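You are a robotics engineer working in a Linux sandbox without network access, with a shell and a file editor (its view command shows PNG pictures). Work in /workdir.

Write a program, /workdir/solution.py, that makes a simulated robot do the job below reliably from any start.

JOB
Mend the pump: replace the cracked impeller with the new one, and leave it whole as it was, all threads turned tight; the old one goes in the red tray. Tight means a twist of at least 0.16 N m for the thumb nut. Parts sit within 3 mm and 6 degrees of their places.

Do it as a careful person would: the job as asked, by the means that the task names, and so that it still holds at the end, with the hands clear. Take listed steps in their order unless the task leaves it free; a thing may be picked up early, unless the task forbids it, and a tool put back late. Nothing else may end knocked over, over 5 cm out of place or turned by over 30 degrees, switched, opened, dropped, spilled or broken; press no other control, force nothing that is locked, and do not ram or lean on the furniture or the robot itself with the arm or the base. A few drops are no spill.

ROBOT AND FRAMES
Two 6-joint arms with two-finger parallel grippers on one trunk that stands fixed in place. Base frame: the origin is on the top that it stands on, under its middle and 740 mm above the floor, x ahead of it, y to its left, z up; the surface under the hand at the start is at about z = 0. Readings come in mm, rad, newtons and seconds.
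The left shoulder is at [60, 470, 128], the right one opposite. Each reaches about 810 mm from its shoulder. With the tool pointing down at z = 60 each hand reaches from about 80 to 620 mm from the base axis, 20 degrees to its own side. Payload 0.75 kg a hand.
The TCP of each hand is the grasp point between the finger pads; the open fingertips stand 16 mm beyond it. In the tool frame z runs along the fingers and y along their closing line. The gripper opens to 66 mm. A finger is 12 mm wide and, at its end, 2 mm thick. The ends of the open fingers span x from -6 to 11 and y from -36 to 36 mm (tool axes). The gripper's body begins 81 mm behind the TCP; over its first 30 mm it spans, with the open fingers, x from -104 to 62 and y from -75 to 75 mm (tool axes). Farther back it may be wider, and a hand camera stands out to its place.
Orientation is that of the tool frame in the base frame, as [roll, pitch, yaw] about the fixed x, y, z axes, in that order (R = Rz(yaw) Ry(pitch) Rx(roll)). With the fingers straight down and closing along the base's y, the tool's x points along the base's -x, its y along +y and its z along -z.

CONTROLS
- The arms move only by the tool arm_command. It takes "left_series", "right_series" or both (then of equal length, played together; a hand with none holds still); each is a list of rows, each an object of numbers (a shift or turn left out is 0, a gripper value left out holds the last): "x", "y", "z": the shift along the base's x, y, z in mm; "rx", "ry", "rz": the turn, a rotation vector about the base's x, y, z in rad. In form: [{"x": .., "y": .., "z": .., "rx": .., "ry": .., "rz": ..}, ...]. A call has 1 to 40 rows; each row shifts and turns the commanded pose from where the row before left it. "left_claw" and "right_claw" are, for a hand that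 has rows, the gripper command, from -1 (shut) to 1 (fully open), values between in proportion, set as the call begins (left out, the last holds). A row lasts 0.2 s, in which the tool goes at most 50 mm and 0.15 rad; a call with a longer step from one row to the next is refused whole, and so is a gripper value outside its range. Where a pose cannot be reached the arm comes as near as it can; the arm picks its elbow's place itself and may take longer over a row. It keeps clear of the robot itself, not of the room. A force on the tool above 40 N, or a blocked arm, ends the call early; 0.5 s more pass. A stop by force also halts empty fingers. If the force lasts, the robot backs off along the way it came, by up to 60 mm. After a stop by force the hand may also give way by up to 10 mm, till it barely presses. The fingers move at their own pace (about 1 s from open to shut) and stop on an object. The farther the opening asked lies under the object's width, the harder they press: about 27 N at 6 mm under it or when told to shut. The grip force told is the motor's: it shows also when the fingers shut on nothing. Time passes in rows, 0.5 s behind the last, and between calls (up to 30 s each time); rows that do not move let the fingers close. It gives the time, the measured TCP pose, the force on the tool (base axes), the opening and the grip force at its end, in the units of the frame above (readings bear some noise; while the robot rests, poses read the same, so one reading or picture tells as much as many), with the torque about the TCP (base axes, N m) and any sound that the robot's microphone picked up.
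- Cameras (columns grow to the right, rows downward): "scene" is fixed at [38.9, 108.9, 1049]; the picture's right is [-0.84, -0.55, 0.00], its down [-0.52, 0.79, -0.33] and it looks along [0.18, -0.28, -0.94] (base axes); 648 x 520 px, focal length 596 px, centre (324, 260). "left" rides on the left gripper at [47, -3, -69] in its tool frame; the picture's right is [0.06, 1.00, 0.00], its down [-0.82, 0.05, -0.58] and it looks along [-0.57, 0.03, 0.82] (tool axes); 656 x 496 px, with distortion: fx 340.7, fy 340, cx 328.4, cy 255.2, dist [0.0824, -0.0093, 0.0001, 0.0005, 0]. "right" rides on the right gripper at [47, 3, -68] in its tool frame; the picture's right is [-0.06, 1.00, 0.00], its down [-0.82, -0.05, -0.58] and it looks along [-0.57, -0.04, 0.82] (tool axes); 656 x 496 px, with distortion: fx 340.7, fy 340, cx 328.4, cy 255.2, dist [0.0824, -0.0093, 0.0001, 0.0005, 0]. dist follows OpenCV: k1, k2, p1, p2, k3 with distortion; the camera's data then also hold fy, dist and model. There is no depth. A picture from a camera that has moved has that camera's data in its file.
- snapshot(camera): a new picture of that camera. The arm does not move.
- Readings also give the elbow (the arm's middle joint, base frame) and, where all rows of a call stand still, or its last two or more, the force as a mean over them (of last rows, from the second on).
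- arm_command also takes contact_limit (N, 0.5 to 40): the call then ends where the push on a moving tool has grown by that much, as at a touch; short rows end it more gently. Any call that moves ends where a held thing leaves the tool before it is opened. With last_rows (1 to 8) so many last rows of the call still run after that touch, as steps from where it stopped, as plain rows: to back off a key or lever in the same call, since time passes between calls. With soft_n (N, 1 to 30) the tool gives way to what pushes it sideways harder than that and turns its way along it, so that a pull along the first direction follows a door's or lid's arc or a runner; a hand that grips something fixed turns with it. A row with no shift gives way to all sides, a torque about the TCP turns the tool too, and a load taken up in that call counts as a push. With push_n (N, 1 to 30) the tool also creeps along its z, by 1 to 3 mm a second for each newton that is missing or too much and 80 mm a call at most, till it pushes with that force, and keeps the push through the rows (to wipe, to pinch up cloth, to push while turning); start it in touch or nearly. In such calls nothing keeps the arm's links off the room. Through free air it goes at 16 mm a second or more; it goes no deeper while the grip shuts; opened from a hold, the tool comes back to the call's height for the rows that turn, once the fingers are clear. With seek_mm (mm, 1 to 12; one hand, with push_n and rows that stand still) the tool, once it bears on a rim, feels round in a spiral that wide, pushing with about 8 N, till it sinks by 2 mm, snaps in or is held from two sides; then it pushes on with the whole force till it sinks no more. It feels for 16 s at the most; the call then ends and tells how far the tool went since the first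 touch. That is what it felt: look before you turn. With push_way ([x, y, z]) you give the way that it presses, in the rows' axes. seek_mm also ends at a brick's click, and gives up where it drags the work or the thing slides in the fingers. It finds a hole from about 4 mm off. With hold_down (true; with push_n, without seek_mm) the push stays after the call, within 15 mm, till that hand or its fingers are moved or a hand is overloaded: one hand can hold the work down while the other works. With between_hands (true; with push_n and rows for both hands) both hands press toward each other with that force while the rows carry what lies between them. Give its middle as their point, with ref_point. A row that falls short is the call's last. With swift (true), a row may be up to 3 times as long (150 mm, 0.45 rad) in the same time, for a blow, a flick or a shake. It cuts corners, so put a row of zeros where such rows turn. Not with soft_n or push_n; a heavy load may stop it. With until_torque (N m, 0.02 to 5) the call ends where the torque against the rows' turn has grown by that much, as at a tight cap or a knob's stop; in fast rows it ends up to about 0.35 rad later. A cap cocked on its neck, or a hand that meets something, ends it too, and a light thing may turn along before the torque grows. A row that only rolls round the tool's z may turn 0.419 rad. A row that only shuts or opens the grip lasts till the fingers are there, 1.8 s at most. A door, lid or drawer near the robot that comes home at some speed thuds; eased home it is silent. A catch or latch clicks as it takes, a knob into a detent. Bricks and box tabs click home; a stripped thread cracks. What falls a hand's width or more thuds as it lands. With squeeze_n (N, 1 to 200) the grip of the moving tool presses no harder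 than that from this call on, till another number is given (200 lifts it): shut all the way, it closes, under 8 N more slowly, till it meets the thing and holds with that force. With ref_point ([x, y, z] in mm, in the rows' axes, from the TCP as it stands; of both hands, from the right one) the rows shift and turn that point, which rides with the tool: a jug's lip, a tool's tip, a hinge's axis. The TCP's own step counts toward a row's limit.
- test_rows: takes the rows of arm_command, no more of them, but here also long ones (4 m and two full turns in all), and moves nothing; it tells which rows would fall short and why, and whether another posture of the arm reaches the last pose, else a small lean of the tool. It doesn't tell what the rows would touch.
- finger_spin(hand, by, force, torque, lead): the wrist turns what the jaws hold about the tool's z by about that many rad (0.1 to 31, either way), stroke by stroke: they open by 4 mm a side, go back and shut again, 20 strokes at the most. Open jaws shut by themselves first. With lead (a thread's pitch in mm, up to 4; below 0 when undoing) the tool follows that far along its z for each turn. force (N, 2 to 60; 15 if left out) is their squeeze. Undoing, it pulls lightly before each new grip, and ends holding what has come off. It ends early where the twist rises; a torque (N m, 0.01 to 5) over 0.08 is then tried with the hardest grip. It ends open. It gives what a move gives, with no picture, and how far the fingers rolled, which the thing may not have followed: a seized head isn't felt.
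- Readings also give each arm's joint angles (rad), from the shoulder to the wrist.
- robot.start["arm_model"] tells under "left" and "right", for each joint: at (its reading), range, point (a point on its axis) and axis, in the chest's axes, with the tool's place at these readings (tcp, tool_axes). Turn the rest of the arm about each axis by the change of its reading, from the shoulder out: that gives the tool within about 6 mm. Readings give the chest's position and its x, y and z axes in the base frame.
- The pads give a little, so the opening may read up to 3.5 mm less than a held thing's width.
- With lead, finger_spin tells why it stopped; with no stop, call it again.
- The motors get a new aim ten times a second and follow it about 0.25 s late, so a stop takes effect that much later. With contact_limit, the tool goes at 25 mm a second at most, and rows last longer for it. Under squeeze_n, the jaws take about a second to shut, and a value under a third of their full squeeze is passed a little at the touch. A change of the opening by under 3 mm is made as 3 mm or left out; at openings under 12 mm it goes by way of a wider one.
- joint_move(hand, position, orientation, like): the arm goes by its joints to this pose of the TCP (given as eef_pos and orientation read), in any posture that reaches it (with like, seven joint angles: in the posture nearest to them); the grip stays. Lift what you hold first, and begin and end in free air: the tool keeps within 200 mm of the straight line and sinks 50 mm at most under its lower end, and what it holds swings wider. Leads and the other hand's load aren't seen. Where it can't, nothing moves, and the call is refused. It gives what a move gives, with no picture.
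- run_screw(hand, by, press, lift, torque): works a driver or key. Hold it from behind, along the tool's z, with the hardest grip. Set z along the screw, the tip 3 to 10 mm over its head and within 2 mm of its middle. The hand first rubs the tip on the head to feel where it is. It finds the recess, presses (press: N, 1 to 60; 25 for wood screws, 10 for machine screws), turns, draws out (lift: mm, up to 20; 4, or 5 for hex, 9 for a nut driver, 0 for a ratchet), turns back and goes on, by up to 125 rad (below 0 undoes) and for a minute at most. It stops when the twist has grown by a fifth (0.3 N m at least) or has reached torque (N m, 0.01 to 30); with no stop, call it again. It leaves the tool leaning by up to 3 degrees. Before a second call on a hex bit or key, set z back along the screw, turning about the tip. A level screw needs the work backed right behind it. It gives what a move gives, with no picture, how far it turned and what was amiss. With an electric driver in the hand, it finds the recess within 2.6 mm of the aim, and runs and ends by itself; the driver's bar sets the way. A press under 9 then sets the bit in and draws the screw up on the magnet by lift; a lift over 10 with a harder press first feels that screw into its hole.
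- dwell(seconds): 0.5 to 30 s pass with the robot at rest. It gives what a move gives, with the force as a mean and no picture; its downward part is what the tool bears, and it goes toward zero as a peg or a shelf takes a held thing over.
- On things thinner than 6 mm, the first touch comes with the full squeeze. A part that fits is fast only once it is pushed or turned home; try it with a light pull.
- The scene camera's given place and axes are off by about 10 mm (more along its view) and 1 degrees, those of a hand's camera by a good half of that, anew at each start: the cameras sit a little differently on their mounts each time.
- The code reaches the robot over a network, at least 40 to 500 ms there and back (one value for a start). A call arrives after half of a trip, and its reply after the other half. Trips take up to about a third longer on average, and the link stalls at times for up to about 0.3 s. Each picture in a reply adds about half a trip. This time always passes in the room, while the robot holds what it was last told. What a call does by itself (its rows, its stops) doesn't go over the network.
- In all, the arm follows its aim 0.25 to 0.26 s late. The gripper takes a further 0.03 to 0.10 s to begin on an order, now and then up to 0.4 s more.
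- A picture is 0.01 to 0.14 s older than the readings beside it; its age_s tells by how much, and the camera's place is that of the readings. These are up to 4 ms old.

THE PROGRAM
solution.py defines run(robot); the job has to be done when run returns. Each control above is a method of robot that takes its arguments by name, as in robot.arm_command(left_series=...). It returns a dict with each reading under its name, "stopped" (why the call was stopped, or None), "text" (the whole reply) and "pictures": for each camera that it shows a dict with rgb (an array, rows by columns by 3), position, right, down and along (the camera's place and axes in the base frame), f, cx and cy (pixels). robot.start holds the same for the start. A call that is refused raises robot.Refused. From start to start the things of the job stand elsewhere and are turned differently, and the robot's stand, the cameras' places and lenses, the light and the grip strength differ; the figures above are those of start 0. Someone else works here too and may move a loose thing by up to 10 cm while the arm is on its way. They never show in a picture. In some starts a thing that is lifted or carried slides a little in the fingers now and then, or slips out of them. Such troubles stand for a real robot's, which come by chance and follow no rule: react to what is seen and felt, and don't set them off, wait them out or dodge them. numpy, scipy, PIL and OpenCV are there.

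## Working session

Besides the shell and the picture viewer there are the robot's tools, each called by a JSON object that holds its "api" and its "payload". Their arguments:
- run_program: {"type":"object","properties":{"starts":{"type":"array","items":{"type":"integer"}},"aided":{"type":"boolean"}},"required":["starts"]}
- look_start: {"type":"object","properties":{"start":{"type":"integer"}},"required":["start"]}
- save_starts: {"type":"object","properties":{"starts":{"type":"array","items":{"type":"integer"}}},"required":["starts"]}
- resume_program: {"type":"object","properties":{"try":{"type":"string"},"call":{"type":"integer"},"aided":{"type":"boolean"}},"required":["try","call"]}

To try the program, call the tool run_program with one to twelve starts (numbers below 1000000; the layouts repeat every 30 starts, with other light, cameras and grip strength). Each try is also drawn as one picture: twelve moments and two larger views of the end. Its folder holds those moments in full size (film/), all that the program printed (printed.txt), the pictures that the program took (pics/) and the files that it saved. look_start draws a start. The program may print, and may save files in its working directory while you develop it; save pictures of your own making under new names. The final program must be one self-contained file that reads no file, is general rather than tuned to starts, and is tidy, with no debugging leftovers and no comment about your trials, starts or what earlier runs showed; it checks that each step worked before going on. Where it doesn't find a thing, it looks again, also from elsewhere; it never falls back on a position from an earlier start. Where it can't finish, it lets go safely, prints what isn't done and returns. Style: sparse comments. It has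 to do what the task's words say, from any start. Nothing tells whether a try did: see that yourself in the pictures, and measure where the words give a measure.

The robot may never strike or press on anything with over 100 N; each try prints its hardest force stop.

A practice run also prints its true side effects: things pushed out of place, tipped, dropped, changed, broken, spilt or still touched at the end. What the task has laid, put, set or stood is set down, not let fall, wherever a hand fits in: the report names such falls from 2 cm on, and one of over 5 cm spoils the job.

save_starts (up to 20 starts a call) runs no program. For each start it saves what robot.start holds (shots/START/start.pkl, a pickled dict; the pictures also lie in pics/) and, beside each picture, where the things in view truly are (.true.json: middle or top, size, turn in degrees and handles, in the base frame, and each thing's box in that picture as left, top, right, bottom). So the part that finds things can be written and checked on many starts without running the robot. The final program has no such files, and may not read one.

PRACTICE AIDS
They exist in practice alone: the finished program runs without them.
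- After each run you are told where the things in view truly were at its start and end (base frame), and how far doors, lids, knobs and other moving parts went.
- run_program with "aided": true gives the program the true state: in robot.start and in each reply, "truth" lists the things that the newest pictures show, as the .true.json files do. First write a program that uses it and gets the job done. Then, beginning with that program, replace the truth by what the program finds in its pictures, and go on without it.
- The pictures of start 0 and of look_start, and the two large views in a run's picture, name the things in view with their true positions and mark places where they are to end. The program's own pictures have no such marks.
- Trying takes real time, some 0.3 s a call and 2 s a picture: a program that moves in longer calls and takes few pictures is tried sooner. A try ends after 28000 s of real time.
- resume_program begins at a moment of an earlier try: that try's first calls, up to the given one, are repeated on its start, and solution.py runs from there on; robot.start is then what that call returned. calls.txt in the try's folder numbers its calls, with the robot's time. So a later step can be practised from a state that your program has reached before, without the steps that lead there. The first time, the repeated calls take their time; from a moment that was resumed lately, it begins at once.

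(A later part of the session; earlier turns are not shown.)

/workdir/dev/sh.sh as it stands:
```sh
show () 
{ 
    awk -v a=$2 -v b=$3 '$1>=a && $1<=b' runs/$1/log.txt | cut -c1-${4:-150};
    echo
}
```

```bash
cd /workdir; sed -n 1,400p dev/src/d_job.py
```

```text
# ---------------------------------------------------------------- the job

STILL = 1e-3
HOVER = 7.
TIGHT = .3
NUT_STIFFNESS = .55
TRIES = 6
PULLING_LEAN, HOLDING_LEAN = .55, 1.08
LOOKOUTS = [(140, 240), (290, 240), (290, 100), (140, 100), (130, 380), (290, 380)]


class Part:
    """A part of the pump. While fitted it stands rise mm over its seat; while loose it is at T."""

    def __init__(self, name, shape, colour, seat, pin, grip, width, fitted=True):
        self.name, self.shape, self.colour, self.seat = name, shape, colour, pose(seat)
        self.pin, self.grip, self.width = pin, grip, width
        corners = np.concatenate([solid.corners for solid in shape])
        self.height, self.radius = corners[:, 2].max(), np.hypot(*corners[:, :2].T).max()
        self.share = .1 if shape is COVER else .3
        self.fitted, self.rise, self.T, self.floor = fitted, 0., None, 0.


class Job:
    def __init__(self, robot):
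        self.robot, self.sounds = robot, []
        self.arms = [Arm(robot, side, self.sounds) for side in ('left', 'right')]
        self.nuts = [Part('thumb nut', NUT, 'black', [x, 0, 78], STUD_TOP, 33, 25.3) for x in (-STUD_X, STUD_X)]
        self.cover = Part('cover', COVER, 'blue', [0, 0, 72], STUD_TOP, 57, 20.9)
        self.cap = Part('shaft cap', CAP, 'green', [0, 0, 89], SHAFT_TOP, 19, 13.6)
        self.old = Part('cracked impeller', IMPELLER, 'brown', [0, 0, 57.5], SHAFT_TOP, 34, 12.8)
        self.new = Part('new impeller', IMPELLER, 'blue', [0, 0, 57.5], SHAFT_TOP, 34, 12.8, fitted=False)
        self.new.floor = TRAY_FLOOR
        self.parts = [*self.nuts, self.cover, self.cap, self.old, self.new]
        self.todo = [('take off', part) for part in (*self.nuts, self.cover, self.cap)] + [('discard', self.old)]
        self.todo += [('fit', part) for part in (self.new, self.cap, self.cover, *self.nuts)]
        self.pump = self.tray = self.missing = None
        self.free = np.zeros(GRID.shape[:2])
        self.scene_shift, self.epoch, self.tries = np.zeros(3), 0, 0

    # ---- looking

    def assembly(self, without=None):
        shape = list(PUMP)
        for part in [*self.nuts, self.cover] if self.cover.fitted else self.parts:
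            if part is self.missing and part is not without:
                shape += blank(moved(part.shape, part.seat))
            elif part.fitted and part is not without:
                shape += moved(part.shape, raised(part.seat, part.rise))
        return shape

    def loose(self, but):
        return [part for part in self.parts if part is not but and not part.fitted and part.T is not None]

    def top(self):
        return max(solid.corners[:, 2].max() for solid in self.assembly())

    def place(self, part):
        return self.pump @ raised(part.seat, part.rise) if part.fitted else part.T

    def scene(self):
        for arm in self.arms:
            arm.rest()
        picture = Picture(self.robot.snapshot(camera='scene')['pictures']['scene'])
        picture.pose = pose(self.scene_shift) @ picture.pose
        return picture

    def chart(self, picture, weight):
        seen, table = picture.plan('table')
        self.free = np.clip(self.free + weight * np.where(table, 1, -1. * seen), -2, 2)

    def spot_pump(self, picture, places, radius):
        shape = self.assembly()
        for place in places:
            guesses = [pose([*place[:2], 0], rz(a)) for a in np.radians(np.arange(0, 360, 12))]
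            guesses = picture.seek(shape, guesses, radius, 8, level=True)
            score, T = picture.best(shape, guesses, (10, 10, 10, .03, .03, .15), pose(UP * 60))
            if score > .35:
                score, T = picture.best(shape, [T, T @ pose(R=rz(np.pi))], (10, 10, 20, .04, .04, .15), pose(UP * 60))
            if score > .6 and abs(T[2, 3]) < 50 and tilt(T) < .2:
                return T

    def view(self, arm, p, height, roll=0.):
        """Take the hand camera to where it has a good view of p on the table."""
        T = arm.facing([*p[:2], height], roll) @ pose([.2 * height, 0, 0])
        T = pose(unit(T[:3, 3] * [1, 1, 0]) * max(140 - np.hypot(*T[:2, 3]), 0)) @ T
        arm.travel(arm.within_reach(T), min(height, self.cruise(arm)))

    def find_pump(self, arm, anew=False):
        """Look for the pump from high up, first where it is thought to be."""
        known = [] if self.pump is None else [self.pump[:3, 3]]
        for place in known + [(200, 0), (170, 140), (170, -140), (320, 0)]:
            self.view(arm, place, 250)
            picture = arm.picture()
            arm.calibrate(picture)
            around = picture.ground([(u, v) for v in (130, 270) for u in (330, 170, 490)], 60)
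            T = self.spot_pump(picture, [place, *around], 110)
            if T is not None:
                if not anew and abs(gap(T, self.pump)[5]) > np.pi / 2:
                    T = T @ pose(R=rz(np.pi))
                self.epoch += 1
                self.pump = T
                return self.look(arm, picture=picture)
        raise Trouble('the pump is not to be seen')

    def survey(self):
        scene = self.scene()
        spotted = self.pump = self.spot_pump(scene, [(210, 10), (210, 150), (210, -150)], 130)
        known = None
        for arm in sorted(self.arms, key=lambda a: a.distance(spotted[:3, 3]) if spotted is not None else 0):
            arm.calibrate(arm.picture())
            self.clear_for(arm)
            pictures = [self.find_pump(arm, anew=True)]
            for roll in (1.2, -1.2):
                self.view(arm, self.pump[:3, 3], 180, roll)
                picture = arm.picture()
                arm.calibrate(picture)
                pictures.append(self.look(arm, picture=picture))
            if known is None:
                known = self.pump
            else:
                arm.shift = arm.shift + (known - self.pump)[:3, 3] * [1, 1, 0]
                self.pump = pose(arm.shift) @ self.pump
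            for picture in pictures:
                picture.pose = arm.at(picture.joints) @ arm.camera
                self.chart(picture, .6)
        if spotted is not None:
            self.scene_shift = (known - spotted)[:3, 3]
            scene.pose = pose(self.scene_shift) @ scene.pose
        self.chart(scene, 1)
        self.tray = scene.tray()
        self.new.T = next(iter(self.match(scene, self.new, self.candidates(scene, self.new), 12)), None)

    def look(self, arm, focus=None, picture=None):
        """Measure the pump, and any part in the hand, with the hand camera."""
        picture = picture or arm.picture()
        if arm.part:
            self.check_hold(arm, picture)
        shape, pivot = self.assembly(arm.part), pose(UP * 80) if focus is None else raised(focus.seat, 15)
        for radius, turns, count in ((40, [0], 2), (200, np.arange(-.6, .61, .15), 6)):
            guesses = picture.seek(shape, [self.pump @ pose(R=rz(a)) for a in turns], radius, count, level=count > 2)
            score, T = picture.best(shape, [self.pump] + guesses, (6, 6, 6, .04, .04, .1), pivot, (12, 8, 5, 3, 3))
            if score > (.35 if abs(gap(T @ pivot, self.pump @ pivot) / [4, 4, 4, .05, .05, .08]).max() < 1 else .5):
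                break
        else:
            raise Trouble('the pump is not where it was')
        seen = inv(arm.at()) @ T
        if len(arm.sights) < 3 or score > .5 and abs(T[2, 3]) < 5 and tilt(T) < .04:
            arm.learn(self.epoch, T)
        self.pump = arm.at() @ seen
        arm.place(picture)
        if focus and tilt(self.pump) < .07:
            level = upright(self.pump @ pivot) @ inv(pivot)
            agrees, T = picture.fit(shape, level, (3, 3, 1, STILL, STILL, .05), pivot, (6, 4, 3))
            if agrees > score - .1:
                self.pump = T
        return picture

    def measure(self, picture, part, rises):
        """How high a part stands over its seat, or None if it is not on the pump."""
        guesses = [self.pump @ raised(part.seat, rise) for rise in rises]
        rest = blank(moved(self.assembly(part), inv(raised(part.seat, np.mean(rises)))))
        score, T = picture.best(part.shape + rest, guesses, (.6, .6, 3, .003, .003, .01), pose(), (8, 4, 3))
        if score > .38 and picture.share(part.colour, part.shape, T) > part.share:
            return (inv(self.pump @ part.seat) @ T)[2, 3]

    def check_hold(self, arm, picture):
        """Measure how the held part sits between the fingers, and whether it has slid there."""
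        part, tool = arm.part, arm.at()
        if abs(arm.opening - part.width) > 4:
            raise Trouble(f'the {part.name} is not in the fingers')
        picture.screen = moved(fingers(arm.opening, 64.), inv(arm.camera))
        pivot, sway = inv(arm.grasp) @ pose(PAD), .01 if part is self.cap else .02
        score, T = picture.fit(part.shape, tool @ arm.grasp, (.7, .7, 1, .01, sway, .03), pivot, (6, 4, 3))
        if score < .72:
            slides = [tool @ arm.grasp @ pivot @ pose([x, 0, z], turn([0, a, 0])) @ inv(pivot)
                      for x in (-4, 0, 4) for z in (-4, 0, 4, 8) for a in (-.2, 0, .2)]
            other = picture.best(part.shape, slides, (1.5, .7, 1.5, .01, 2 * sway, .03), pivot, (8, 5, 3, 3))
            if other[0] > max(score + .12, .55):
                score, T = other
                arm.grasp = inv(tool) @ T
        if score > .45:
            arm.hold = inv(tool) @ T
        arm.place(picture)

    def match(self, picture, part, starts, radius):
        """Poses near these at which the picture shows the part standing, the best first."""
        turns = np.arange(-.6, .61, .15) if part is self.cover else [0]
        spread = (6, 6, 2.5, .008, .008, .1 if part is self.cover else STILL)
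        fits = []
        for start in starts:
            guesses = picture.seek(part.shape, [start @ pose(R=rz(a)) for a in turns], radius, 2, level=True)
            for guess in [start] + guesses:
                score, T = picture.fit(part.shape, guess, spread, pose(UP * part.height / 2))
                share = picture.share(part.colour, part.shape, T)
                sure = score > (.42 if share > .9 else .55) and share > part.share
                if sure and all(apart(T, other.T) > 18 for other in self.loose(part)):
                    fits.append((score + share / 2, T))
        return [T for _, T in sorted(fits, key=lambda fit: -fit[0])]

    def candidates(self, picture, part):
        """Where patches of the part's colour are, the likeliest first."""
        area = part.radius * max(part.radius, part.height / 2)
        places = picture.blobs(part.colour, part.floor + part.height / 3, .6 * part.share * area, 8 * area)
        last = part.T if part.T is not None else pose([150, 0, 0])
        places = [pose([*p[:2], part.floor], rz(yaw(last))) for p in places if 20 < p[0] < 450 and abs(p[1]) < 430]
        places = [T for T in places if apart(T, self.pump) > 60]
        return sorted(places, key=lambda T: apart(T, last) / 1000 - picture.share(part.colour, part.shape, T))[:6]

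    def locate(self, arm, part):
        """Measure a loose part with the hand camera; returns the picture if it shows the part."""
        picture = arm.picture()
        found = (self.match(picture, part, [raised(upright(part.T), part.floor - part.T[2, 3])], 60)
                 or self.match(picture, part, self.candidates(picture, part), 40))
        if found:
            part.T = found[0]
            return picture

    def tour(self, places, arms, height=170):
        """Take a hand camera to each of these places in turn and then all over the table."""
        stops = [(min(arms, key=lambda arm: arm.distance(p)), p) for p in places]
        for arm in sorted(arms, key=lambda arm: arm.resting):
            side = np.sign(arm.shoulder[1])
            stops += [(arm, np.array([x, side * y, 0])) for x, y in LOOKOUTS]
        for arm, p in stops:
            if arm.distance(p) < 620:
                self.clear_for(arm)
                self.view(arm, p, height)
                yield arm, p

    def search(self, part):
        """Look for a loose part where it was, then where the scene camera suggests, then all over."""
        def hints():
            if part.T is not None:
                yield [part.T[:3, 3]], 1
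            yield [T[:3, 3] for T in self.candidates(self.scene(), part)[:3]], None

        for places, most in hints():
            for arm, p in itertools.islice(self.tour(places, self.arms), most):
                part.T = pose([*p[:2], part.floor], np.eye(3) if part.T is None else part.T[:3, :3])
                if self.locate(arm, part):
                    return
        raise Trouble(f'the {part.name} is not to be seen')

    def check_seat(self, part):
        """Look whether a part is on the pump."""
        seat = self.pump @ part.seat
        arm = min(self.arms, key=lambda arm: arm.distance(seat[:3, 3]))
        self.clear_for(arm)
        arm.travel(arm.within_reach(arm.facing(apply(seat, UP * (part.grip + 55)))), self.cruise(arm))
        rise = self.measure(self.look(arm, part), part, np.arange(0, part.pin - part.seat[2, 3], 3))
        if rise is not None and not (part.fitted and abs(rise - part.rise) < 1.6):
            part.rise = max(rise, 0)
        part.fitted, self.missing = rise is not None, None

    def find_tray(self, arms):
        for arm, _ in self.tour([] if self.tray is None else [self.tray[:3, 3]], arms):
            tray = arm.picture().tray(self.tray)
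            if tray is not None:
                self.tray = tray
                return
        raise Trouble('the red tray is not to be seen')

    def room(self, part):
        """For each cell of the grid, how much bare table a part would have around it there."""
        free = cv2.morphologyEx(np.uint8(self.free > 0), cv2.MORPH_CLOSE, np.ones((3, 3), np.uint8))
        rooms = [cv2.distanceTransform(free, cv2.DIST_L2, 5) * CELL, far(self.pump) - 90, far(pose()) - 95,
                 GRID[..., 0] - 30] + [far(T) - 95 for T in (self.tray, self.new.T) if T is not None]
        room = np.minimum.reduce(rooms) - part.radius / 2
        for other in self.loose(part):
            room = np.minimum(room, far(other.T) - other.radius - part.radius)
        return room

    def free_spot(self, arm, part):
        """A bare place on the table with room for the hand."""
        room, reach = self.room(part), far(pose(arm.shoulder))
        score = np.minimum(room, 55) - .06 * far(self.pump) - .15 * np.maximum(GRID[..., 0] - 300, 0)
        score[(reach < 200) | (reach > 510) | (room < 15)] = -np.inf
        if score.max() == -np.inf:
            raise Trouble(f'there is no room for the {part.name}')
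        return pose([*GRID[np.unravel_index(score.argmax(), score.shape)], 0])

    # ---- handling

    def clear_for(self, arm):
        for other in self.arms:
            if other is not arm:
                other.rest()

    def cruise(self, arm):
        return self.top() + 14 + (arm.part.grip if arm.part else 18)

    def grip_pose(self, arm, part, roll, lean=0.):
        return arm.facing(apply(self.place(part), UP * part.grip) - PAD, roll, lean) @ pose(-PAD)

    def cover_roll(self, arm, T, near):
        """The roll at which the fingers close along the cover's length."""
        roll = arm.roll_of(T @ pose(R=DOWN)) + np.pi / 2
        return near + wrap(2 * (roll - near)) / 2

    def holding(self, arm, T, roll=None):
        """The tool pose that stands the held part upright at T; given a roll, turned as that needs."""
        tool = upright(T) @ inv(arm.hold)
        if roll is None:
            return tool
        return pose(T[:3, 3], rz(yaw(T) + roll - arm.roll_of(tool))) @ inv(arm.hold)

    def sight(self, arm, part):
        """Measure the part that the hand is about to grip."""
        if not part.fitted:
            picture = self.locate(arm, part)
            if not picture:
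                raise Trouble(f'the {part.name} is not where it was')
            return picture
        picture = self.look(arm, part)
        rise = self.measure(picture, part, [part.rise])
        if rise is None:
            raise Trouble(f'the {part.name} is not on the pump')
        if abs(rise - part.rise) > (1.6 if part in self.nuts else 3):
            part.rise += .6 * (rise - part.rise)
        return picture

    def roomy_roll(self, arm, picture, part):
        """The roll at which the fingers come down clear of whatever stands beside a round part."""
        points = np.array([(x, side * (arm.opening / 2 + y), 16 - back) for back in (0, 8, 16, 24) for side in (-1, 1)
                           for x in np.linspace(-4 - .36 * back, 10 + .2 * back, 4) for y in (0, 2 + .22 * back, 4 + .45 * back)])
        costs = {}
        for roll in (0, .4, -.4, .8, -.8, 1.2, -1.2, 1.57, -1.57):
            blocked, unseen = picture.clutter(apply(self.grip_pose(arm, part, roll), points), moved(part.shape, part.T))
            costs[roll] = blocked + .15 * unseen + .05 * abs(roll)
            if roll == 0 and blocked < .03:
                break
        return min(costs, key=costs.get)

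    def approach(self, arm, part, roll=0., lean=0.):
        """Bring the open fingers round a part."""
        def goal():
            turned = self.cover_roll(arm, self.place(part), roll) if part is self.cover else roll
            return self.grip_pose(arm, part, turned, lean)

        def above():
            return arm.within_reach(raised(goal(), 45 if part.fitted else 85 - part.grip / 2))

        arm.travel(above(), self.cruise(arm), **arm.jaws(part.width + 13))
        for again in range(3):
            picture = self.sight(arm, part)
            if not (part.fitted or part is self.cover or lean > .04 or roll):
                roll = self.roomy_roll(arm, picture, part)
            miss = arm.error(above())
            if np.hypot(*miss[:2]) < 12 and abs(miss[5]) < .3:
                break
            arm.travel(above(), 0)
        arm.move(raised(goal(), 24))
        arm.settle(raised(goal(), 24), side=2.5, height=5, tries=2)
        arm.move(goal(), 25, contact_limit=14)
        for _ in range(3):
            self.sight(arm, part)
            miss = arm.error(goal())
            if np.hypot(*miss[:2]) > 7:
                break
            arm.settle(goal(), side=1., lean=.02)
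            if np.linalg.norm(miss[:3]) < 4:
                return arm.relax()
        raise Trouble(f'the hand does not get round the {part.name}')

    def grip(self, arm, part):
        arm.open_to(0)
        self.epoch += part.fitted
        if abs(arm.opening - part.width) > 3:
            raise Trouble(f'the fingers missed the {part.name}')
        self.claim(arm, part)

    def claim(self, arm, part):
        hold = inv(arm.at()) @ upright(self.place(part))
        hold[:3, :3] = swing(hold[:3, 2], unit(hold[:3, 2] * [1, 0, 1])) @ hold[:3, :3]
        hold[1, 3] = 0
        arm.part, arm.hold, arm.grasp = part, hold, hold

    def lift(self, arm, part):
        """Draw the gripped part straight up and make sure that it came, and nothing else."""
        gripped, fitted, part.T = arm.at(), part.fitted, self.place(part)
        rise = max(part.pin + HOVER - part.T[2, 3], 0) if fitted else 25
        if fitted and part is self.cap:
            arm.dip(-18 - 2 * self.tries, pace=50)
        else:
            arm.move(raised(gripped, rise), 35, free=not fitted)
        part.fitted = False
        if not fitted:
            return self.check_hold(arm, arm.picture())
        self.epoch += 1
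        pump = self.pump
        if arm.push > -6.5:
            self.look(arm, part)
        if arm.push <= -6.5 or self.pump[2, 3] > 6:
            arm.move(gripped, 20, free=False)
            self.release(arm)
            part.fitted, self.pump = True, pump
            raise Trouble(f'the pump comes up with the {part.name}')
```

```bash
cd /workdir; sed -n 400,760p dev/src/d_job.py; cat dev/harness.py; cat dev/x2.py
```

```text
            raise Trouble(f'the pump comes up with the {part.name}')

    def reach_for(self, arm, part):
        """Grip a part in a way that suits its place on the pump."""
        hover = arm.facing([*self.pump[:2, 3], part.pin + HOVER + part.grip])
        roll, lean = 0., arm.lean_for(hover)[0] * (part not in (self.cover, *self.nuts))
        if part is self.cover and not part.fitted:
            turned = yaw(part.T) - arm.heading(part.T[:3, 3]) - yaw(self.pump) + arm.heading(self.pump[:3, 3])
            roll = wrap(self.cover_roll(arm, self.pump, 0.) + turned)
            roll -= np.pi * np.sign(roll) * (abs(roll) > 2.4)
        self.approach(arm, part, roll, lean)
        self.grip(arm, part)

    def hold_down(self, arm):
        """Press the pump to the table with one finger, laid on its rim next to the stud."""
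        self.clear_for(arm)
        self.find_pump(arm)
        frame, away = pose(self.pump[:3, 3], rz(arm.heading(self.pump[:3, 3]))), np.sign(arm.shoulder[1])
        stud = away * min((apply(inv(frame) @ self.pump, nut.seat[:3, 3]) for nut in self.nuts), key=lambda p: p[0])[1]
        aside = np.clip(stud - 9 if stud > -10 else stud + 29, -15, 15)
        p = apply(frame, [-np.sqrt(22 ** 2 - aside ** 2) - 10, away * (aside + 34), 87])
        T = arm.facing(p, 0., HOLDING_LEAN)
        arm.travel(raised(T, 30), 170, **arm.jaws(66))
        arm.move(raised(T, 6))
        arm.dip(8)
        self.press(arm, 12 + self.tries, 12)

    def pull_cap(self, arm):
        """Pull the cap off while the other hand holds the pump down."""
        helper, = (other for other in self.arms if other is not arm)
        try:
            self.hold_down(helper)
            self.approach(arm, self.cap, 0., PULLING_LEAN)
            self.grip(arm, self.cap)
            self.lift(arm, self.cap)
        finally:
            helper.relax()
            helper.move(helper.at() @ pose([-8, 0, -70]), free=False)
            helper.rest()

    def take(self, arm, part):
        if part is self.cap and part.fitted and self.tries % 3:
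            self.pull_cap(arm)
        elif arm.part is not part:
            (self.unscrew if part.fitted and part in self.nuts else self.reach_for)(arm, part)
            self.lift(arm, part)

    def release(self, arm):
        part, arm.part = arm.part, None
        part.T = arm.at() @ arm.hold
        arm.relax()
        arm.open_to(part.width + 13)

    def carry(self, arm, spot, height):
        """Bring the held part over a spot; returns the picture that shows it still in the hand."""
        roll = np.clip(arm.q[ROLL], -1.6, 1.6) if arm.part is self.cover else 0.
        arm.travel(arm.within_reach(self.holding(arm, raised(spot, height), roll)), self.cruise(arm))
        picture = arm.picture()
        self.check_hold(arm, picture)
        return picture

    def set_down(self, arm, spot):
        part, roll = arm.part, arm.roll_of(arm.at())
        arm.move(self.holding(arm, raised(spot, 8), roll))
        touch = arm.push + 3.5
        arm.move(self.holding(arm, raised(spot, -1), roll), 25, free=False)
        self.press(arm, touch, 4)
        self.release(arm)
        part.floor = spot[2, 3]
        arm.move(raised(arm.at(), 35))
        if not self.locate(arm, part):
            raise Trouble(f'the {part.name} does not stand where it was put')

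    def park(self, arm):
        for _ in range(4):
            spot = self.free_spot(arm, arm.part)
            self.chart(self.carry(arm, spot, 70), 2)
            if self.room(arm.part).flat[far(spot).argmin()] > 12:
                return self.set_down(arm, spot)
        raise Trouble(f'there is no room for the {arm.part.name}')

    def held_rise(self, arm):
        return (inv(self.pump @ arm.part.seat) @ arm.at() @ arm.hold)[2, 3]

    def insert(self, arm, part):
        """Start the held part on its shaft or studs."""
        entry = part.pin - part.seat[2, 3]

        def goal(rise, aside=(0, 0, 0)):
            T = pose(arm.at()[:3, :3] @ aside) @ self.pump @ raised(part.seat, rise)
            return self.holding(arm, T, None if part is self.cover else 0.)

        arm.travel(arm.within_reach(goal(entry + 25)), self.cruise(arm))
        for aside in ((0, 0, 0), (0, 0, 0), (1.5, 0, 0), (-1.5, 0, 0), (0, 1.3, 0), (0, -1.3, 0)):
            for _ in range(4):
                self.look(arm, part)
                poised, tip = arm.poised(goal(entry, aside), HOVER), arm.hold[:3, 3]
                miss = arm.error(poised, tip)
                if np.hypot(*miss[:2]) < .9 and abs(miss[2]) < 3.5 and abs(miss[3:5]).max() < .025:
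                    break
                if np.linalg.norm(miss[:3]) > 8:
                    arm.move(poised, 45)
                arm.settle(poised, tip, side=.7, height=3, lean=.02, spin=.01 if part is self.cover else .1)
            self.epoch += 1
            touch = max(arm.push, 0) + 7
            arm.dip(self.held_rise(arm) - entry + 2)
            for _ in range(8):
                if self.held_rise(arm) < entry - 5 or arm.push > touch:
                    break
                arm.dip(3)
            self.look(arm, part)
            if self.held_rise(arm) < entry - 4:
                part.fitted, part.rise = True, self.held_rise(arm)
                return
            arm.move(goal(entry + HOVER + 3), 35, free=False)
        raise Trouble(f'the {part.name} does not go on')

    def press(self, arm, force, most):
        for _ in range(most):
            if arm.push > force:
                return
            arm.dip(np.clip((force + 1 - arm.push) / 1.6, 2, 5))

    def holds(self, arm):
        """A light pull tells whether the cap holds."""
        height = arm.at()[2, 3]
        arm.relax()
        for _ in range(6):
            arm.dip(-1.5)
            if arm.push < -5 or arm.at()[2, 3] > height + 3.5:
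                break
        fast = arm.push < -5
        self.press(arm, 7, 8)
        return fast

    def push_home(self, arm, part):
        if self.held_rise(arm) > 6:
            arm.move(raised(arm.at(), -self.held_rise(arm)), 25, free=False)
        self.press(arm, 15 if part is self.cap else 7, 8)
        if part is self.cap and self.sounds[-1:] != ['snap']:
            self.press(arm, 26, 10)
            if self.sounds[-1:] != ['snap'] and not self.holds(arm):
                raise Trouble('the cap does not click on')
        part.rise = self.held_rise(arm)
        if part.rise > 4 and part is not self.cap:
            self.lift(arm, part)
            raise Trouble(f'the {part.name} sticks')
        part.rise = 0.
        self.release(arm)
        arm.move(raised(arm.at(), 25), 45)
        rise = self.measure(self.look(arm, part), part, [0, 3, 6, 9])
        if rise is None or rise > (5.5 if part is self.new else 2.2):
            raise Trouble(f'the {part.name} is not on its seat')

    # ---- threads

    def sweep(self, arm, nut):
        """The range of roll for strokes; next to the trunk the hand's long side must not face it."""
        p = self.place(nut)[:3, 3]
        if np.hypot(*(p - arm.shift)[:2]) > 130:
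            return -ROLL_LIMIT, ROLL_LIMIT
        inward = wrap(np.arctan2(-p[1], -p[0]) - arm.heading(p) - arm.offset[ROLL])
        return (inward + .7, ROLL_LIMIT) if inward < 0 else (-ROLL_LIMIT, inward - .7)

    def regrip(self, arm, nut, roll):
        arm.roll_to(roll, wait=2, **arm.jaws(nut.width + 10))
        self.epoch += 1
        self.sight(arm, nut)
        goal = self.grip_pose(arm, nut, arm.roll_of(arm.at()))
        miss = arm.error(goal)
        if np.linalg.norm(miss[:3]) > 8:
            raise Trouble('the pump has moved under the hand')
        if np.hypot(*miss[:2]) > 1.5 or abs(miss[2]) > 2.5 or abs(miss[3:5]).max() > .04:
            arm.settle(goal, side=1., spin=.5)
            arm.relax()

    def stroke(self, arm, nut, to, **options):
        start = arm.q[ROLL]
        arm.roll_to(to, **options)
        if abs(arm.opening - nut.width) > 3:
            raise Trouble('the fingers lost the thumb nut')
        nut.rise = np.clip(nut.rise + (arm.q[ROLL] - start) / (2 * np.pi) * PITCH, 0, THREAD)

    def bear_down(self, arm, force=11):
        """Hold the pump to the table through the gripped nut, so that it does not turn along."""
        arm.open_to(0)
        self.press(arm, force, 4)

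    def unscrew(self, arm, nut):
        low, high = self.sweep(arm, nut)
        self.approach(arm, nut, low + arm.offset[ROLL])
        if nut.rise < 1:
            self.bear_down(arm)
            self.stroke(arm, nut, low + 1., pace=.12)
            arm.relax()
        for _ in range(int(100 / (high - low))):
            self.stroke(arm, nut, high, wait=2, **arm.jaws(nut.width - 7))
            if nut.rise >= THREAD:
                gripped = arm.at()
                arm.move(raised(gripped, 5), 20, free=False)
                rise = self.measure(self.look(arm, nut), nut, [THREAD, THREAD + 3, THREAD + 6])
                if rise is not None and rise > THREAD + 1.2:
                    nut.rise = rise
                    return self.claim(arm, nut)
                arm.move(gripped, 20, free=False)
                arm.relax()
            self.regrip(arm, nut, low)
        raise Trouble('the thumb nut does not come off')

    def tighten(self, arm, nut, low):
        """Turn on by short steps, feeling the twist; tells whether the nut got tight before the stroke's end."""
        self.bear_down(arm)
        while arm.aim[ROLL] > low + .1:
            step = .4 if arm.twist < .1 else np.clip((TIGHT + .03 - arm.twist) / NUT_STIFFNESS, .08, .25)
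            self.stroke(arm, nut, max(arm.aim[ROLL] - step, low), pace=.2)
            if arm.twist > TIGHT:
                return True
            self.press(arm, 7, 2)
        arm.relax()
        return False

    def screw(self, arm, nut):
        """Run a nut down its stud and tighten it."""
        low, high = self.sweep(arm, nut)
        for _ in range(int(110 / (high - low))):
            self.regrip(arm, nut, high)
            easy = (nut.rise - .45) / PITCH * 2 * np.pi
            if easy > .5:
                self.bear_down(arm, 7)
                self.stroke(arm, nut, max(high - easy, low))
                arm.relax()
            if easy < high - low - 2 and self.tighten(arm, nut, low):
                nut.rise = 0.
                return
        raise Trouble('the thumb nut does not get tight')

    # ---- steps

    def arm_for(self, action, part):
        for arm in self.arms:
            if arm.part is part:
                return arm
        if action == 'discard':
            self.find_tray(self.arms)
        if not part.fitted and part.T is None:
            self.search(part)
        ends = [self.place(part), self.tray if action == 'discard' else self.pump @ part.seat]
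        return min(self.arms, key=lambda arm: max(arm.distance(T[:3, 3]) for T in ends))

    def take_off(self, arm, part):
        self.take(arm, part)
        self.park(arm)

    def discard(self, arm, part):
        self.take(arm, part)
        self.find_tray([arm])
        self.carry(arm, self.tray, 45)
        self.set_down(arm, raised(self.tray, TRAY_FLOOR))

    def fit(self, arm, part):
        if not part.fitted:
            self.take(arm, part)
            self.insert(arm, part)
        elif part in self.nuts:
            self.approach(arm, part, self.sweep(arm, part)[1] + arm.offset[ROLL])
        else:
            self.reach_for(arm, part)
        if part not in self.nuts:
            return self.push_home(arm, part)
        if arm.part:
            self.press(arm, 6, 4)
            arm.part, part.rise = None, THREAD
            self.stroke(arm, part, self.sweep(arm, part)[0])
            arm.relax()
        self.screw(arm, part)
        arm.relax()
        arm.open_to(part.width + 10)
        arm.move(raised(arm.at(), 35), 45)
        rise = self.measure(self.look(arm, part), part, [0, 2, 4])
        if rise is None or rise > 1.5:
            part.rise = rise or 0.
            raise Trouble('the thumb nut is not down on the cover')

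    def back_off(self, arm):
        """Get clear, keeping hold of a loose part only."""
        part = arm.part
        if part and (part.fitted or abs(arm.opening - part.width) > 4):
            arm.part, part.T = None, arm.at() @ arm.hold
        arm.relax()
        if not arm.part and arm.opening < 30:
            arm.open_to(max(arm.opening + 10, 24))
        arm.move(arm.within_reach(raised(arm.at(), max(self.cruise(arm) - arm.at()[2, 3], 10))), 50, free=False)
        if arm.adrift:
            arm.jump(arm.q)

    def recover(self, part):
        """After a trouble: get clear, then find the pump and the part anew."""
        busy = [arm for arm in self.arms if not arm.resting]
        for arm in busy:
            self.back_off(arm)
        self.missing = None if any(arm.part for arm in self.arms) else part
        self.find_pump((busy or self.arms)[0])
        if self.missing:
            self.check_seat(part)
            if not part.fitted:
                self.search(part)

    def perform(self, action, part):
        for self.tries in range(TRIES):
            try:
                if self.tries:
                    self.recover(part)
                arm = self.arm_for(action, part)
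                self.clear_for(arm)
                return getattr(self, action.replace(' ', '_'))(arm, part)
            except (Trouble, self.robot.Refused) as trouble:
                print(f'Trouble: {trouble}.')
        raise Trouble(f'could not {action} the {part.name}')

    def work(self):
        if self.pump is None:
            self.survey()
        while self.todo:
            self.perform(*self.todo[0])
            del self.todo[0]

    def withdraw(self):
        """Put down whatever is held and take the hands away."""
        for arm in self.arms:
            if self.todo and self.pump is not None and not arm.resting:
                with suppress(Trouble, self.robot.Refused):
                    self.back_off(arm)
                    if arm.part:
                        self.park(arm)
            with suppress(Trouble, self.robot.Refused):
                arm.rest()


def run(robot):
    job = Job(robot)
    try:
        job.work()
    except (Trouble, robot.Refused) as trouble:
        print(f'Stopped: {trouble}. Not done:', ', '.join(f'{action} the {part.name}' for action, part in job.todo))
    job.withdraw()
import pickle,time,traceback,copy,sys,shutil
import numpy as np
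import main
from main import *
np.set_printoptions(precision=1,suppress=True,linewidth=220)
def state(o): return {k:v for k,v in vars(o).items() if k!='robot'}
Arm.__getstate__=state; Job.__getstate__=state
class Rec:
    def __init__(s,robot):
        s.r=robot; s.start=robot.start; s.Refused=robot.Refused; s.n=0; s.truth=robot.start.get('truth'); s.t=robot.start['time_s']; s.job=None; s.log=[]
    def __getattr__(s,k):
        f=getattr(s.r,k)
        def g(**kw):
            try: r=f(**kw)
            except s.r.Refused as e: s.n+=1; P('REFUSED',k,e); raise
            s.n+=1; s.t=r.get('time_s',s.t)
            if k=='snapshot':
                s.truth=r.get('truth'); j=s.job; fr=j.free; j.free=None
                s.log.append(dict(n=s.n,cam=kw['camera'],job=pickle.dumps(j),truth=s.truth,fits=[],data={a:b for a,b in r['pictures'][kw['camera']].items() if a!='rgb'},stack=[x.name for x in traceback.extract_stack() if 'main' in x.filename])); j.free=fr
            odd=[l[:200] for l in r['text'].split('\n') if l.strip() and not l.startswith(('left_','right_','chest','time_s','stops so far','left joints allow','right joints allow'))]
            odd=[l for l in odd if k!='snapshot' or 'heard' in l]
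            if odd: P('!!',k,odd)
            return r
        return g
R=None
def P(*a):
    with open('log.txt','a') as f: print('%3d %4.0f'%(R.n,R.t),*a,file=f)
def both(*a): P('##',*a); print(R.n,*a,flush=True)
main.print=both
def tr(*names): return ' '.join('%s%s/%d/%d'%(t['name'][:7].replace(' ','_'),[int(v) for v in t['centre']],t['yaw'],t['tilt']) for t in (R.truth or []) if 'tilt' in t and any(n in t['name'] for n in names)).replace(', ',',')
def key(part): return {'thumb nut':'nut','cover':'cover','shaft cap':'cap','cracked impeller':'cracked','new impeller':'new'}[part.name]
def hook(cls,name,after=None,before=None):
    f=getattr(cls,name)
    def g(self,*a,**k):
        if before: before(self,*a,**k)
        r=f(self,*a,**k)
        if after: after(self,r,*a,**k)
        return r
    setattr(cls,name,g)
LAST=[0.]
def on_best(self,r,shape,*a,**k):
    LAST[0]=r[0]
    if R.log and r[1] is not None: R.log[-1]['fits'].append((r[0],self.outline(shape,inv(self.pose)@r[1])[1].astype(np.float32)))
def on_match(self,r,picture,part,*a,**k):
    if r:
        sc=picture.fit(part.shape,r[0],[.01]*6,pose(),(3,))[0]; on_best(picture,(sc,r[0]),part.shape)
        P('   match',part.name,r[0][:3,3],'yaw %.0f sc %.2f share %.2f'%(np.degrees(yaw(r[0])),sc,picture.share(part.colour,part.shape,r[0])),tr(key(part)))
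    else: P('   match',part.name,'NONE',tr(key(part)))
def hold(a): return 'hold %s tilt %.1f'%(a.hold[:3,3],np.degrees(np.arctan2(a.hold[0,2],-a.hold[2,2])))
def install():
    hook(Picture,'best',on_best)
    hook(Job,'match',on_match)
    hook(Job,'look',lambda s,r,arm,*a,**k:P('   look',arm.side[0],'sc %.2f'%LAST[0],s.pump[:3,3],'yaw %.1f tilt %.1f'%tuple(np.degrees([yaw(s.pump),tilt(s.pump)])),'tcp',arm.at()[:3,3],tr('drain')))
    hook(Job,'measure',lambda s,r,pic,part,*a:P('   measure',part.name,'sc %.2f'%LAST[0],r if r is None else round(r,2),'believed %.2f'%part.rise,tr(key(part))))
    hook(Job,'check_hold',lambda s,r,arm,*a:P('   check_hold sc %.2f'%LAST[0],hold(arm),'op',arm.opening,tr(key(arm.part))))
    hook(Arm,'calibrate',lambda s,r,*a:P('   calibrate',s.side,'%.2f'%r,s.camera[:3,3],np.degrees(Rotation.from_matrix(s.camera[:3,:3]).as_euler('xyz')),'offset',np.degrees(s.offset)))
    N=[0]
    def pre_settle(s,T,point=PAD,**k): N[0]=R.n,s.error(T,point)
    hook(Arm,'settle',lambda s,r,T,point=PAD,**k:R.n>N[0][0] and P('   settle %d'%(R.n-N[0][0]),N[0][1]*[1,1,1,57,57,57],'->',s.error(T,point)*[1,1,1,57,57,57]),pre_settle)
    for name in('dip',):
        hook(Arm,name,lambda s,r,dz,name=name,**k:P('   %s %.1f z %.1f push %.1f op %.1f'%(name,dz,s.at()[2,3],s.push,s.opening)))
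    for name in('move','travel'):
        hook(Arm,name,lambda s,r,T,*a,name=name,**k:P('   %s'%name,T[:3,3],'err',s.error(T)*[1,1,1,57,57,57],'push %.1f'%s.push))
    hook(Arm,'roll_to',lambda s,r,a,**k:P('   roll %.2f at %.2f twist %.2f push %.1f op %.1f'%(a,s.q[ROLL],s.twist,s.push,s.opening)))
    for name in('find_pump','approach','grip','lift','release','set_down','find_tray','insert','search','unscrew','screw','bear_down','scene','carry','back_off','push_home','tighten','recover','check_seat','hold_down','pull_cap'):
        if hasattr(Job,name): hook(Job,name,before=lambda s,*a,name=name,**k:P(' ',name))
    hook(Job,'held_rise',lambda s,r,arm:sys._getframe(2).f_code.co_name=='push_home' and P('   held_rise %.1f'%r))
    hook(Picture,'tray',lambda s,r,*a:P('   tray',r if r is None else r[:2,3],tr('red tray')))
    hook(Job,'roomy_roll',lambda s,r,*a:P('   roomy',r))
    hook(Job,'free_spot',lambda s,r,*a:P('  spot',r[:2,3]))
    def checkpoint(s,action,part):
        P('== %s %s'%(action,part.name)); pickle.dump(s,open('state%d.pkl'%R.n,'wb')); pickle.dump(R.log,open('looks.pkl','wb'))
        if R.left is not None:
            R.left-=1
            if R.left<0: raise KeyboardInterrupt
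    hook(Job,'perform',before=checkpoint)
def run(robot,resume=None,n=0,steps=None,script=None):
    global R
    first=R is None
    R=Rec(robot); R.left=steps
    if first: install()
    shutil.copy('/workdir/dev/main.py','main_used.py')
    if resume:
        import glob
        job=pickle.load(open(glob.glob('/workdir/runs/%s/state%d.pkl'%(resume,n))[0],'rb')); R.n=n
        job.robot=R; job.todo=[t for t in job.todo if t[0]!='tighten']
        for a in job.arms: a.robot=R; vars(a).setdefault('adrift',False); vars(a).setdefault('sounds',[]); vars(a).setdefault('grasp',a.hold)
        vars(job).setdefault('missing',None); job.sounds=job.arms[1].sounds=job.arms[0].sounds
    else: job=Job(R)
    R.job=job; t=time.time()
    try:
        if script: exec(open('/workdir/dev/'+script).read(),dict(globals(),job=job,R=R))
        else: type(main.run)(main.run.__code__,dict(vars(main),Job=lambda robot:job))(R)
    except KeyboardInterrupt: pass
    except Exception: both(traceback.format_exc()[-700:])
    finally:
        pickle.dump(R.log,open('looks.pkl','wb')); pickle.dump(job,open('state%d.pkl'%R.n,'wb'))
        both('end; real %.0f s, pictures %d'%(time.time()-t,len(R.log)),'todo',len(job.todo))
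arm=job.arm_for('take off',job.cap); cap=job.cap
def scene(): R.snapshot(camera='scene'); P('##',tr('drain','cap'))
g=Job.grip
def grip(s,a,p):
    scene(); h=[x for x in job.arms if x is not a][0]; g(s,a,p)
    for k in range(14):
        if job.sounds[-1:]==['pop']: break
        a.dip(-2); R.snapshot(camera=a.side); P('##',tr('drain','cap'))
    scene()
Job.grip=grip
job.tries=1
for rep in range(3):
    try: job.take(arm,cap)
    except Trouble as e: P('##',e); break
    arm.move(raised(arm.at(),10))
    job.fit(arm,cap)
```

```bash
cd /workdir; . dev/sh.sh; ls runs; show 031_start98 133 160 190; show 031_start109 130 150 190
```

```text
002_start1
004_start0
005_start21
006_start19
006_start3
007_start3
008_start3
009_start3
010_start3
011_start3
012_start3
013_start3
014_start15
015_start3
016_start3
017_start3
018_start3
019_start3
020_start3
021_start3
022_start10
022_start12
022_start18
022_start2
023_start12
024_start12
024_start60
024_start61
024_start64
024_start65
024_start66
024_start67
024_start68
024_start69
024_start71
024_start73
024_start74
025_start68
026_start68
027_start68
028_start68
029_start68
030_start68
031_start105
031_start106
031_start107
031_start109
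031_start110
031_start112
031_start113
031_start114
031_start115
031_start94
031_start95
031_start98
032_start109
033_start98
133  270    match cover [ 259.5 -444.6    2.2] yaw -144 sc 0.93 share 0.21 pump_co[265,-428,28]/-145/0
133  270 == take off shaft cap
133  270   approach
134  277    travel [236.3  -3.5 151.9] err [-0.9  0.5  7.8  0.8 -0.   0. ] push -1.5
135  277    look r sc 0.83 [236.3  -2.8  -0.1] yaw -88.2 tilt 0.1 tcp [237.1  -4.  144.1] drain_p[251,12,49]/-89/0
135  277    measure shaft cap sc 0.95 0.58 believed 0.00 shaft_c[246,12,96]/-89/0
136  279    move [236.2  -2.8 131.9] err [ 1.  -0.2  6.8  0.6 -0.5  0. ] push 1.1
138  281    settle 2 [ 1.  -0.2  6.8  0.6 -0.5  0. ] -> [ 0.3  0.5  5.1  0.5 -0.2  0. ]
139  284    move [236.2  -2.8 107.9] err [-0.5 -0.2 -4.  -0.1  0.2  0. ] push 0.9
140  284    look r sc 0.79 [236.1  -2.9  -0. ] yaw -88.3 tilt 0.1 tcp [236.6  -2.7 111.9] drain_p[251,12,49]/-89/0
140  284    measure shaft cap sc 0.90 -0.56 believed 0.00 shaft_c[246,12,96]/-89/0
147  291    settle 7 [-0.6 -0.3 -3.9 -0.1  0.2  0. ] -> [ 0.2  0.3  1.9  0.5  0.  -0.1]
148  292   grip
149  294   lift
150  295    dip -18.0 z 106.6 push -9.6 op 12.9
151  296    move [235.4  -3.4 106.5] err [ 0.2  0.2 -0.3  0.1  0.  -0.1] push -6.6
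151  296   release
153  299 ## Trouble: the pump comes up with the shaft cap.
153  299   recover
153  299   back_off
156  303    move [234.5  -4.7 134.2] err [ 0.3  0.6  1.8  0.5 -0.2 -0. ] push -1.4
156  303   find_pump
157  305    travel [220.9 -50.6 250. ] err [ 1.5 -0.6  2.4  0.7 -0.4 -0.1] push -1.3
158  305    calibrate right 0.99 [ 53.    4.1 -66.8] [-34.8  -0.8  94. ] offset [-0.   0.2 -0.7  0.2 -1.4  3.9]
158  305    look r sc 0.89 [235.3  -3.6  -1.6] yaw -87.8 tilt 0.3 tcp [219.5 -49.6 247.7] drain_p[250,11,49]/-88/0
158  305   check_seat
159  308    travel [234.6  -3.3 161.4] err [-0.5  1.3  0.6  0.5  0.  -0.1] push -0.5
160  308    look r sc 0.83 [235.3  -4.1  -0.3] yaw -88.0 tilt 0.0 tcp [235.   -4.6 160.8] drain_p[250,11,49]/-88/0
160  308    measure shaft cap sc 0.94 1.24 believed 0.00 shaft_c[245,11,96]/-88/0
160  308   approach

131  255    move [260.3 442.7  90.8] err [-0.4  0.5 -2.5 -0.1  0.5 -0. ] push -2.5
132  255    match cover [260.4 443.4   1.7] yaw -52 sc 0.97 share 0.22 pump_co[253,442,28]/-52/0
132  255 == take off shaft cap
132  255   approach
133  261    travel [179.4  51.2 151.9] err [-2.2  0.5  2.6 -0.7  0.2 -0.1] push 0.5
134  261    look l sc 0.88 [179.1  50.6  -0.3] yaw -119.1 tilt 0.0 tcp [181.5  50.7 149.3] drain_p[178,49,49]/-119/0
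134  261    measure shaft cap sc 0.86 0.75 believed 0.00 shaft_c[173,51,96]/-119/0
135  263    move [179.   50.6 131.7] err [ 1.1  0.2  2.2 -0.1 -0.3  0.3] push 2.1
136  265    move [179.   50.6 107.7] err [-1.1 -0.7  0.9 -0.3  0.3  0.1] push 1.2
137  265    look l sc 0.87 [178.8  50.3   0.2] yaw -119.0 tilt 0.1 tcp [180.   51.1 106.8] drain_p[178,49,49]/-119/0
137  265    measure shaft cap sc 0.82 -0.37 believed 0.00 shaft_c[173,51,96]/-119/0
141  268    settle 4 [-1.4 -0.8  1.4 -0.2  0.2 -0. ] -> [ 0.  -0.8  1.9 -0.2 -0.   0.1]
142  269   grip
143  271   lift
144  272    dip -18.0 z 109.4 push -8.0 op 14.0
145  273    move [178.1  51.4 106.5] err [ 0.2  0.4  0.2  0.1 -0.  -0.1] push 6.4
145  273   release
147  275 ## Trouble: the pump comes up with the shaft cap.
147  275   recover
147  275   back_off
150  279    move [177.9  51.2 134.2] err [ 0.2  0.1  4.4 -0.7 -0.2 -0. ] push -1.8
150  279   find_pump
```

```bash
cd /workdir; for d in runs/031_* runs/024_*; do echo $d; awk '/== take off shaft cap/{f=1} f&&/ grip$/{g=1} g{print; n++} n>5{exit}' $d/log.txt | cut -c1-170; done
```

```text
runs/031_start105
157  307   grip
158  309   lift
159  310 !! arm_command ['heard: pop']
159  310    dip -18.0 z 124.1 push -0.9 op 13.5
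160  310    check_hold sc 0.89 hold [-0.6  0.1 18.6] tilt 0.2 op 13.5 shaft_c[124,87,113]/-108/3
160  310    look l sc 0.87 [123.9  85.3  -0.1] yaw -108.2 tilt 0.0 tcp [125.1  85.  124.1] drain_p[127,87,49]/-107/0
runs/031_start106
140  294   grip
141  296   lift
142  297 !! arm_command ['heard: pop']
142  297    dip -18.0 z 124.4 push -2.4 op 14.0
143  297    check_hold sc 0.80 hold [ 0.2 -0.  20. ] tilt -0.0 op 14.0 shaft_c[212,16,113]/-26/1
143  297    look l sc 0.75 [214.9   7.5  -2. ] yaw -28.1 tilt 0.1 tcp [214.2   8.  124.4] drain_p[215,20,49]/-26/0
runs/031_start107
156  284   grip
157  285   lift
158  286 !! arm_command ['heard: pop']
158  286    dip -18.0 z 125.5 push -1.5 op 13.9
159  286    check_hold sc 0.92 hold [-0.2  0.  19.4] tilt 0.2 op 13.9 shaft_c[261,55,113]/-59/2
159  286    look l sc 0.80 [272.2  61.5  -0.1] yaw -58.8 tilt 0.1 tcp [271.7  60.7 125.5] drain_p[266,59,49]/-59/0
runs/031_start109
142  269   grip
143  271   lift
144  272    dip -18.0 z 109.4 push -8.0 op 14.0
145  273    move [178.1  51.4 106.5] err [ 0.2  0.4  0.2  0.1 -0.  -0.1] push 6.4
145  273   release
147  275 ## Trouble: the pump comes up with the shaft cap.
runs/031_start110
142  255   grip
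143  256   lift
144  257 !! arm_command ['heard: pop']
144  257    dip -18.0 z 120.9 push -1.5 op 13.8
145  257    check_hold sc 0.92 hold [ 0.8 -0.1 18.8] tilt 0.3 op 13.8 shaft_c[174,-48,110]/-54/2
145  257    look r sc 0.79 [168.6 -35.1  -0.6] yaw -51.7 tilt 0.1 tcp [168.1 -33.3 120.9] drain_p[179,-46,49]/-54/0
runs/031_start112
132  269   grip
133  271   lift
134  272 !! arm_command ['heard: pop']
134  272    dip -18.0 z 125.7 push -2.0 op 13.7
135  272    check_hold sc 0.83 hold [-0.6  0.1 19.3] tilt -0.2 op 13.7 shaft_c[155,91,114]/-92/3
135  272    look l sc 0.82 [162.   91.1  -0.3] yaw -91.7 tilt 0.1 tcp [161.2  90.8 125.7] drain_p[161,92,49]/-91/0
runs/031_start113
141  272   grip
142  274   lift
143  275 !! arm_command ['heard: pop']
143  275    dip -18.0 z 121.8 push -2.5 op 14.1
144  275    check_hold sc 0.82 hold [-1.7 -0.1 18.6] tilt 0.4 op 14.1 shaft_c[198,-73,111]/71/2
144  275    look r sc 0.78 [198.8 -73.6  -0.2] yaw 72.1 tilt 0.0 tcp [198.2 -74.7 121.8] drain_p[193,-72,49]/71/0
runs/031_start114
132  316   grip
133  318   lift
134  319 !! arm_command ['heard: pop']
134  319    dip -18.0 z 125.6 push -0.1 op 13.4
135  319    check_hold sc 0.87 hold [-0.3 -0.  20.5] tilt -0.6 op 13.4 shaft_c[169,90,113]/-54/2
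135  319    look l sc 0.77 [171.6  88.7  -0.2] yaw -55.9 tilt 0.0 tcp [171.8  88.4 125.7] drain_p[173,94,49]/-55/0
runs/031_start115
146  303   grip
147  305 !! arm_command ['heard: pop']
147  305   lift
148  306    dip -18.0 z 119.0 push -2.1 op 13.6
149  306    check_hold sc 0.80 hold [-0.7  0.  18.3] tilt 0.1 op 13.6 shaft_c[305,40,108]/-94/1
149  306    look l sc 0.89 [300.2  37.9  -0.5] yaw -93.8 tilt 0.0 tcp [300.4  37.9 119. ] drain_p[309,40,49]/-94/0
runs/031_start94
157  294   grip
158  295   lift
159  296 !! arm_command ['heard: pop']
159  296    dip -18.0 z 124.1 push -1.0 op 13.2
160  296    check_hold sc 0.84 hold [-0.2 -0.1 18.6] tilt 0.4 op 13.2 shaft_c[146,54,113]/-94/2
160  296    look l sc 0.79 [153.5  57.1  -0.4] yaw -92.1 tilt 0.1 tcp [153.3  56.4 124.1] drain_p[151,55,49]/-93/0
runs/031_start95
137  266   grip
138  268   lift
139  268 !! arm_command ['heard: pop']
139  268    dip -18.0 z 125.7 push 0.1 op 13.5
140  268    check_hold sc 0.81 hold [-1.3  0.3 20.9] tilt 0.1 op 13.5 shaft_c[250,70,112]/-87/2
140  268    look l sc 0.77 [241.6  64.4  -0.1] yaw -85.7 tilt 0.0 tcp [241.3  64.6 125.7] drain_p[255,71,49]/-87/0
runs/031_start98
148  292   grip
149  294   lift
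150  295    dip -18.0 z 106.6 push -9.6 op 12.9
151  296    move [235.4  -3.4 106.5] err [ 0.2  0.2 -0.3  0.1  0.  -0.1] push -6.6
151  296   release
153  299 ## Trouble: the pump comes up with the shaft cap.
runs/024_start12
134  262   grip
135  264   lift
136  265 !! arm_command ['heard: pop']
136  265    dip -1.0 z 108.4 push -0.3 op 13.6
137  265    tug 18.0 z 125.9 push -1.2 op 13.6
138  265    check_hold sc 0.88 hold [-1.  -0.  19.9] tilt 0.0 op 13.6 shaft_c[158,105,114]/-95/0
runs/024_start60
135  256   grip
136  258   lift
137  259 !! arm_command ['heard: pop']
137  259    dip -1.0 z 106.9 push -0.3 op 13.6
138  259    tug 18.0 z 120.1 push -2.6 op 13.6
139  259    check_hold sc 0.91 hold [-0.3 -0.  19.2] tilt 0.3 op 13.6 shaft_c[167,-16,109]/-135/0
runs/024_start61
147  330   grip
148  332   lift
149  333    dip -1.0 z 107.2 push -5.8 op 13.9
150  334 !! arm_command ['heard: pop']
150  334    tug 18.0 z 122.4 push -2.2 op 13.9
151  334    check_hold sc 0.75 hold [-0.2 -0.1 18.9] tilt 0.2 op 13.9 shaft_c[138,22,112]/-80/0
runs/024_start64
runs/024_start65
158  290   grip
159  292   lift
160  293    dip -1.0 z 107.5 push -6.6 op 13.8
161  293 !! arm_command ['heard: pop']
161  293    tug 18.0 z 121.1 push -2.8 op 13.8
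162  293    check_hold sc 0.90 hold [-0.6 -0.1 19.6] tilt -0.8 op 13.8 shaft_c[238,68,109]/-80/1
runs/024_start66
141  300   grip
142  302   lift
143  302    dip -1.0 z 108.8 push -7.2 op 14.0
144  304 !! arm_command ['heard: pop']
144  304    tug 18.0 z 124.3 push -1.8 op 14.0
145  304    check_hold sc 0.78 hold [-0.3  0.1 20.6] tilt 0.1 op 14.0 shaft_c[118,39,112]/-78/0
runs/024_start67
161  354   grip
162  356   lift
163  357    dip -1.0 z 105.9 push -1.1 op 13.8
164  358 !! arm_command ['heard: pop']
164  358    tug 18.0 z 121.8 push -2.2 op 13.8
165  358    check_hold sc 0.82 hold [-0.   0.2 18.3] tilt 0.2 op 13.8 shaft_c[152,40,112]/-29/0
runs/024_start68
135  264   grip
136  266 !! arm_command ['heard: pop']
136  266   lift
137  267    dip -1.0 z 107.0 push -1.5 op 13.0
138  268 !! arm_command ['heard: snap']
138  268    tug 18.0 z 117.3 push -9.6 op 13.0
runs/024_start69
138  266   grip
139  268   lift
140  268    dip -1.0 z 107.9 push -3.8 op 13.9
141  269 !! arm_command ['heard: pop']
141  269    tug 18.0 z 122.5 push -2.9 op 13.9
142  269    check_hold sc 0.92 hold [-0.6 -0.  20.2] tilt 0.0 op 13.9 shaft_c[137,-66,111]/-93/0
runs/024_start71
135  274   grip
136  276   lift
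137  276    dip -1.0 z 107.5 push -5.6 op 14.0
138  277 !! arm_command ['heard: pop']
138  277    tug 18.0 z 122.9 push -2.4 op 14.0
139  277    check_hold sc 0.87 hold [-0.2  0.1 19.3] tilt 0.1 op 14.0 shaft_c[217,84,111]/-74/0
runs/024_start73
160  365   grip
161  367   lift
162  368    dip -1.0 z 106.2 push -5.0 op 13.4
163  369 !! arm_command ['heard: pop']
163  369    tug 18.0 z 120.4 push -1.7 op 13.4
164  369    check_hold sc 0.98 hold [-0.4  0.1 17.8] tilt -0.1 op 13.4 shaft_c[164,19,111]/-110/1
runs/024_start74
146  269   grip
147  271   lift
148  272    dip -1.0 z 106.8 push 1.9 op 13.6
149  273 !! arm_command ['heard: pop']
149  273    tug 18.0 z 118.8 push -1.1 op 13.6
150  273    check_hold sc 0.92 hold [-0.1 -0.1 19. ] tilt -0.2 op 13.6 shaft_c[227,-27,108]/-128/1
```

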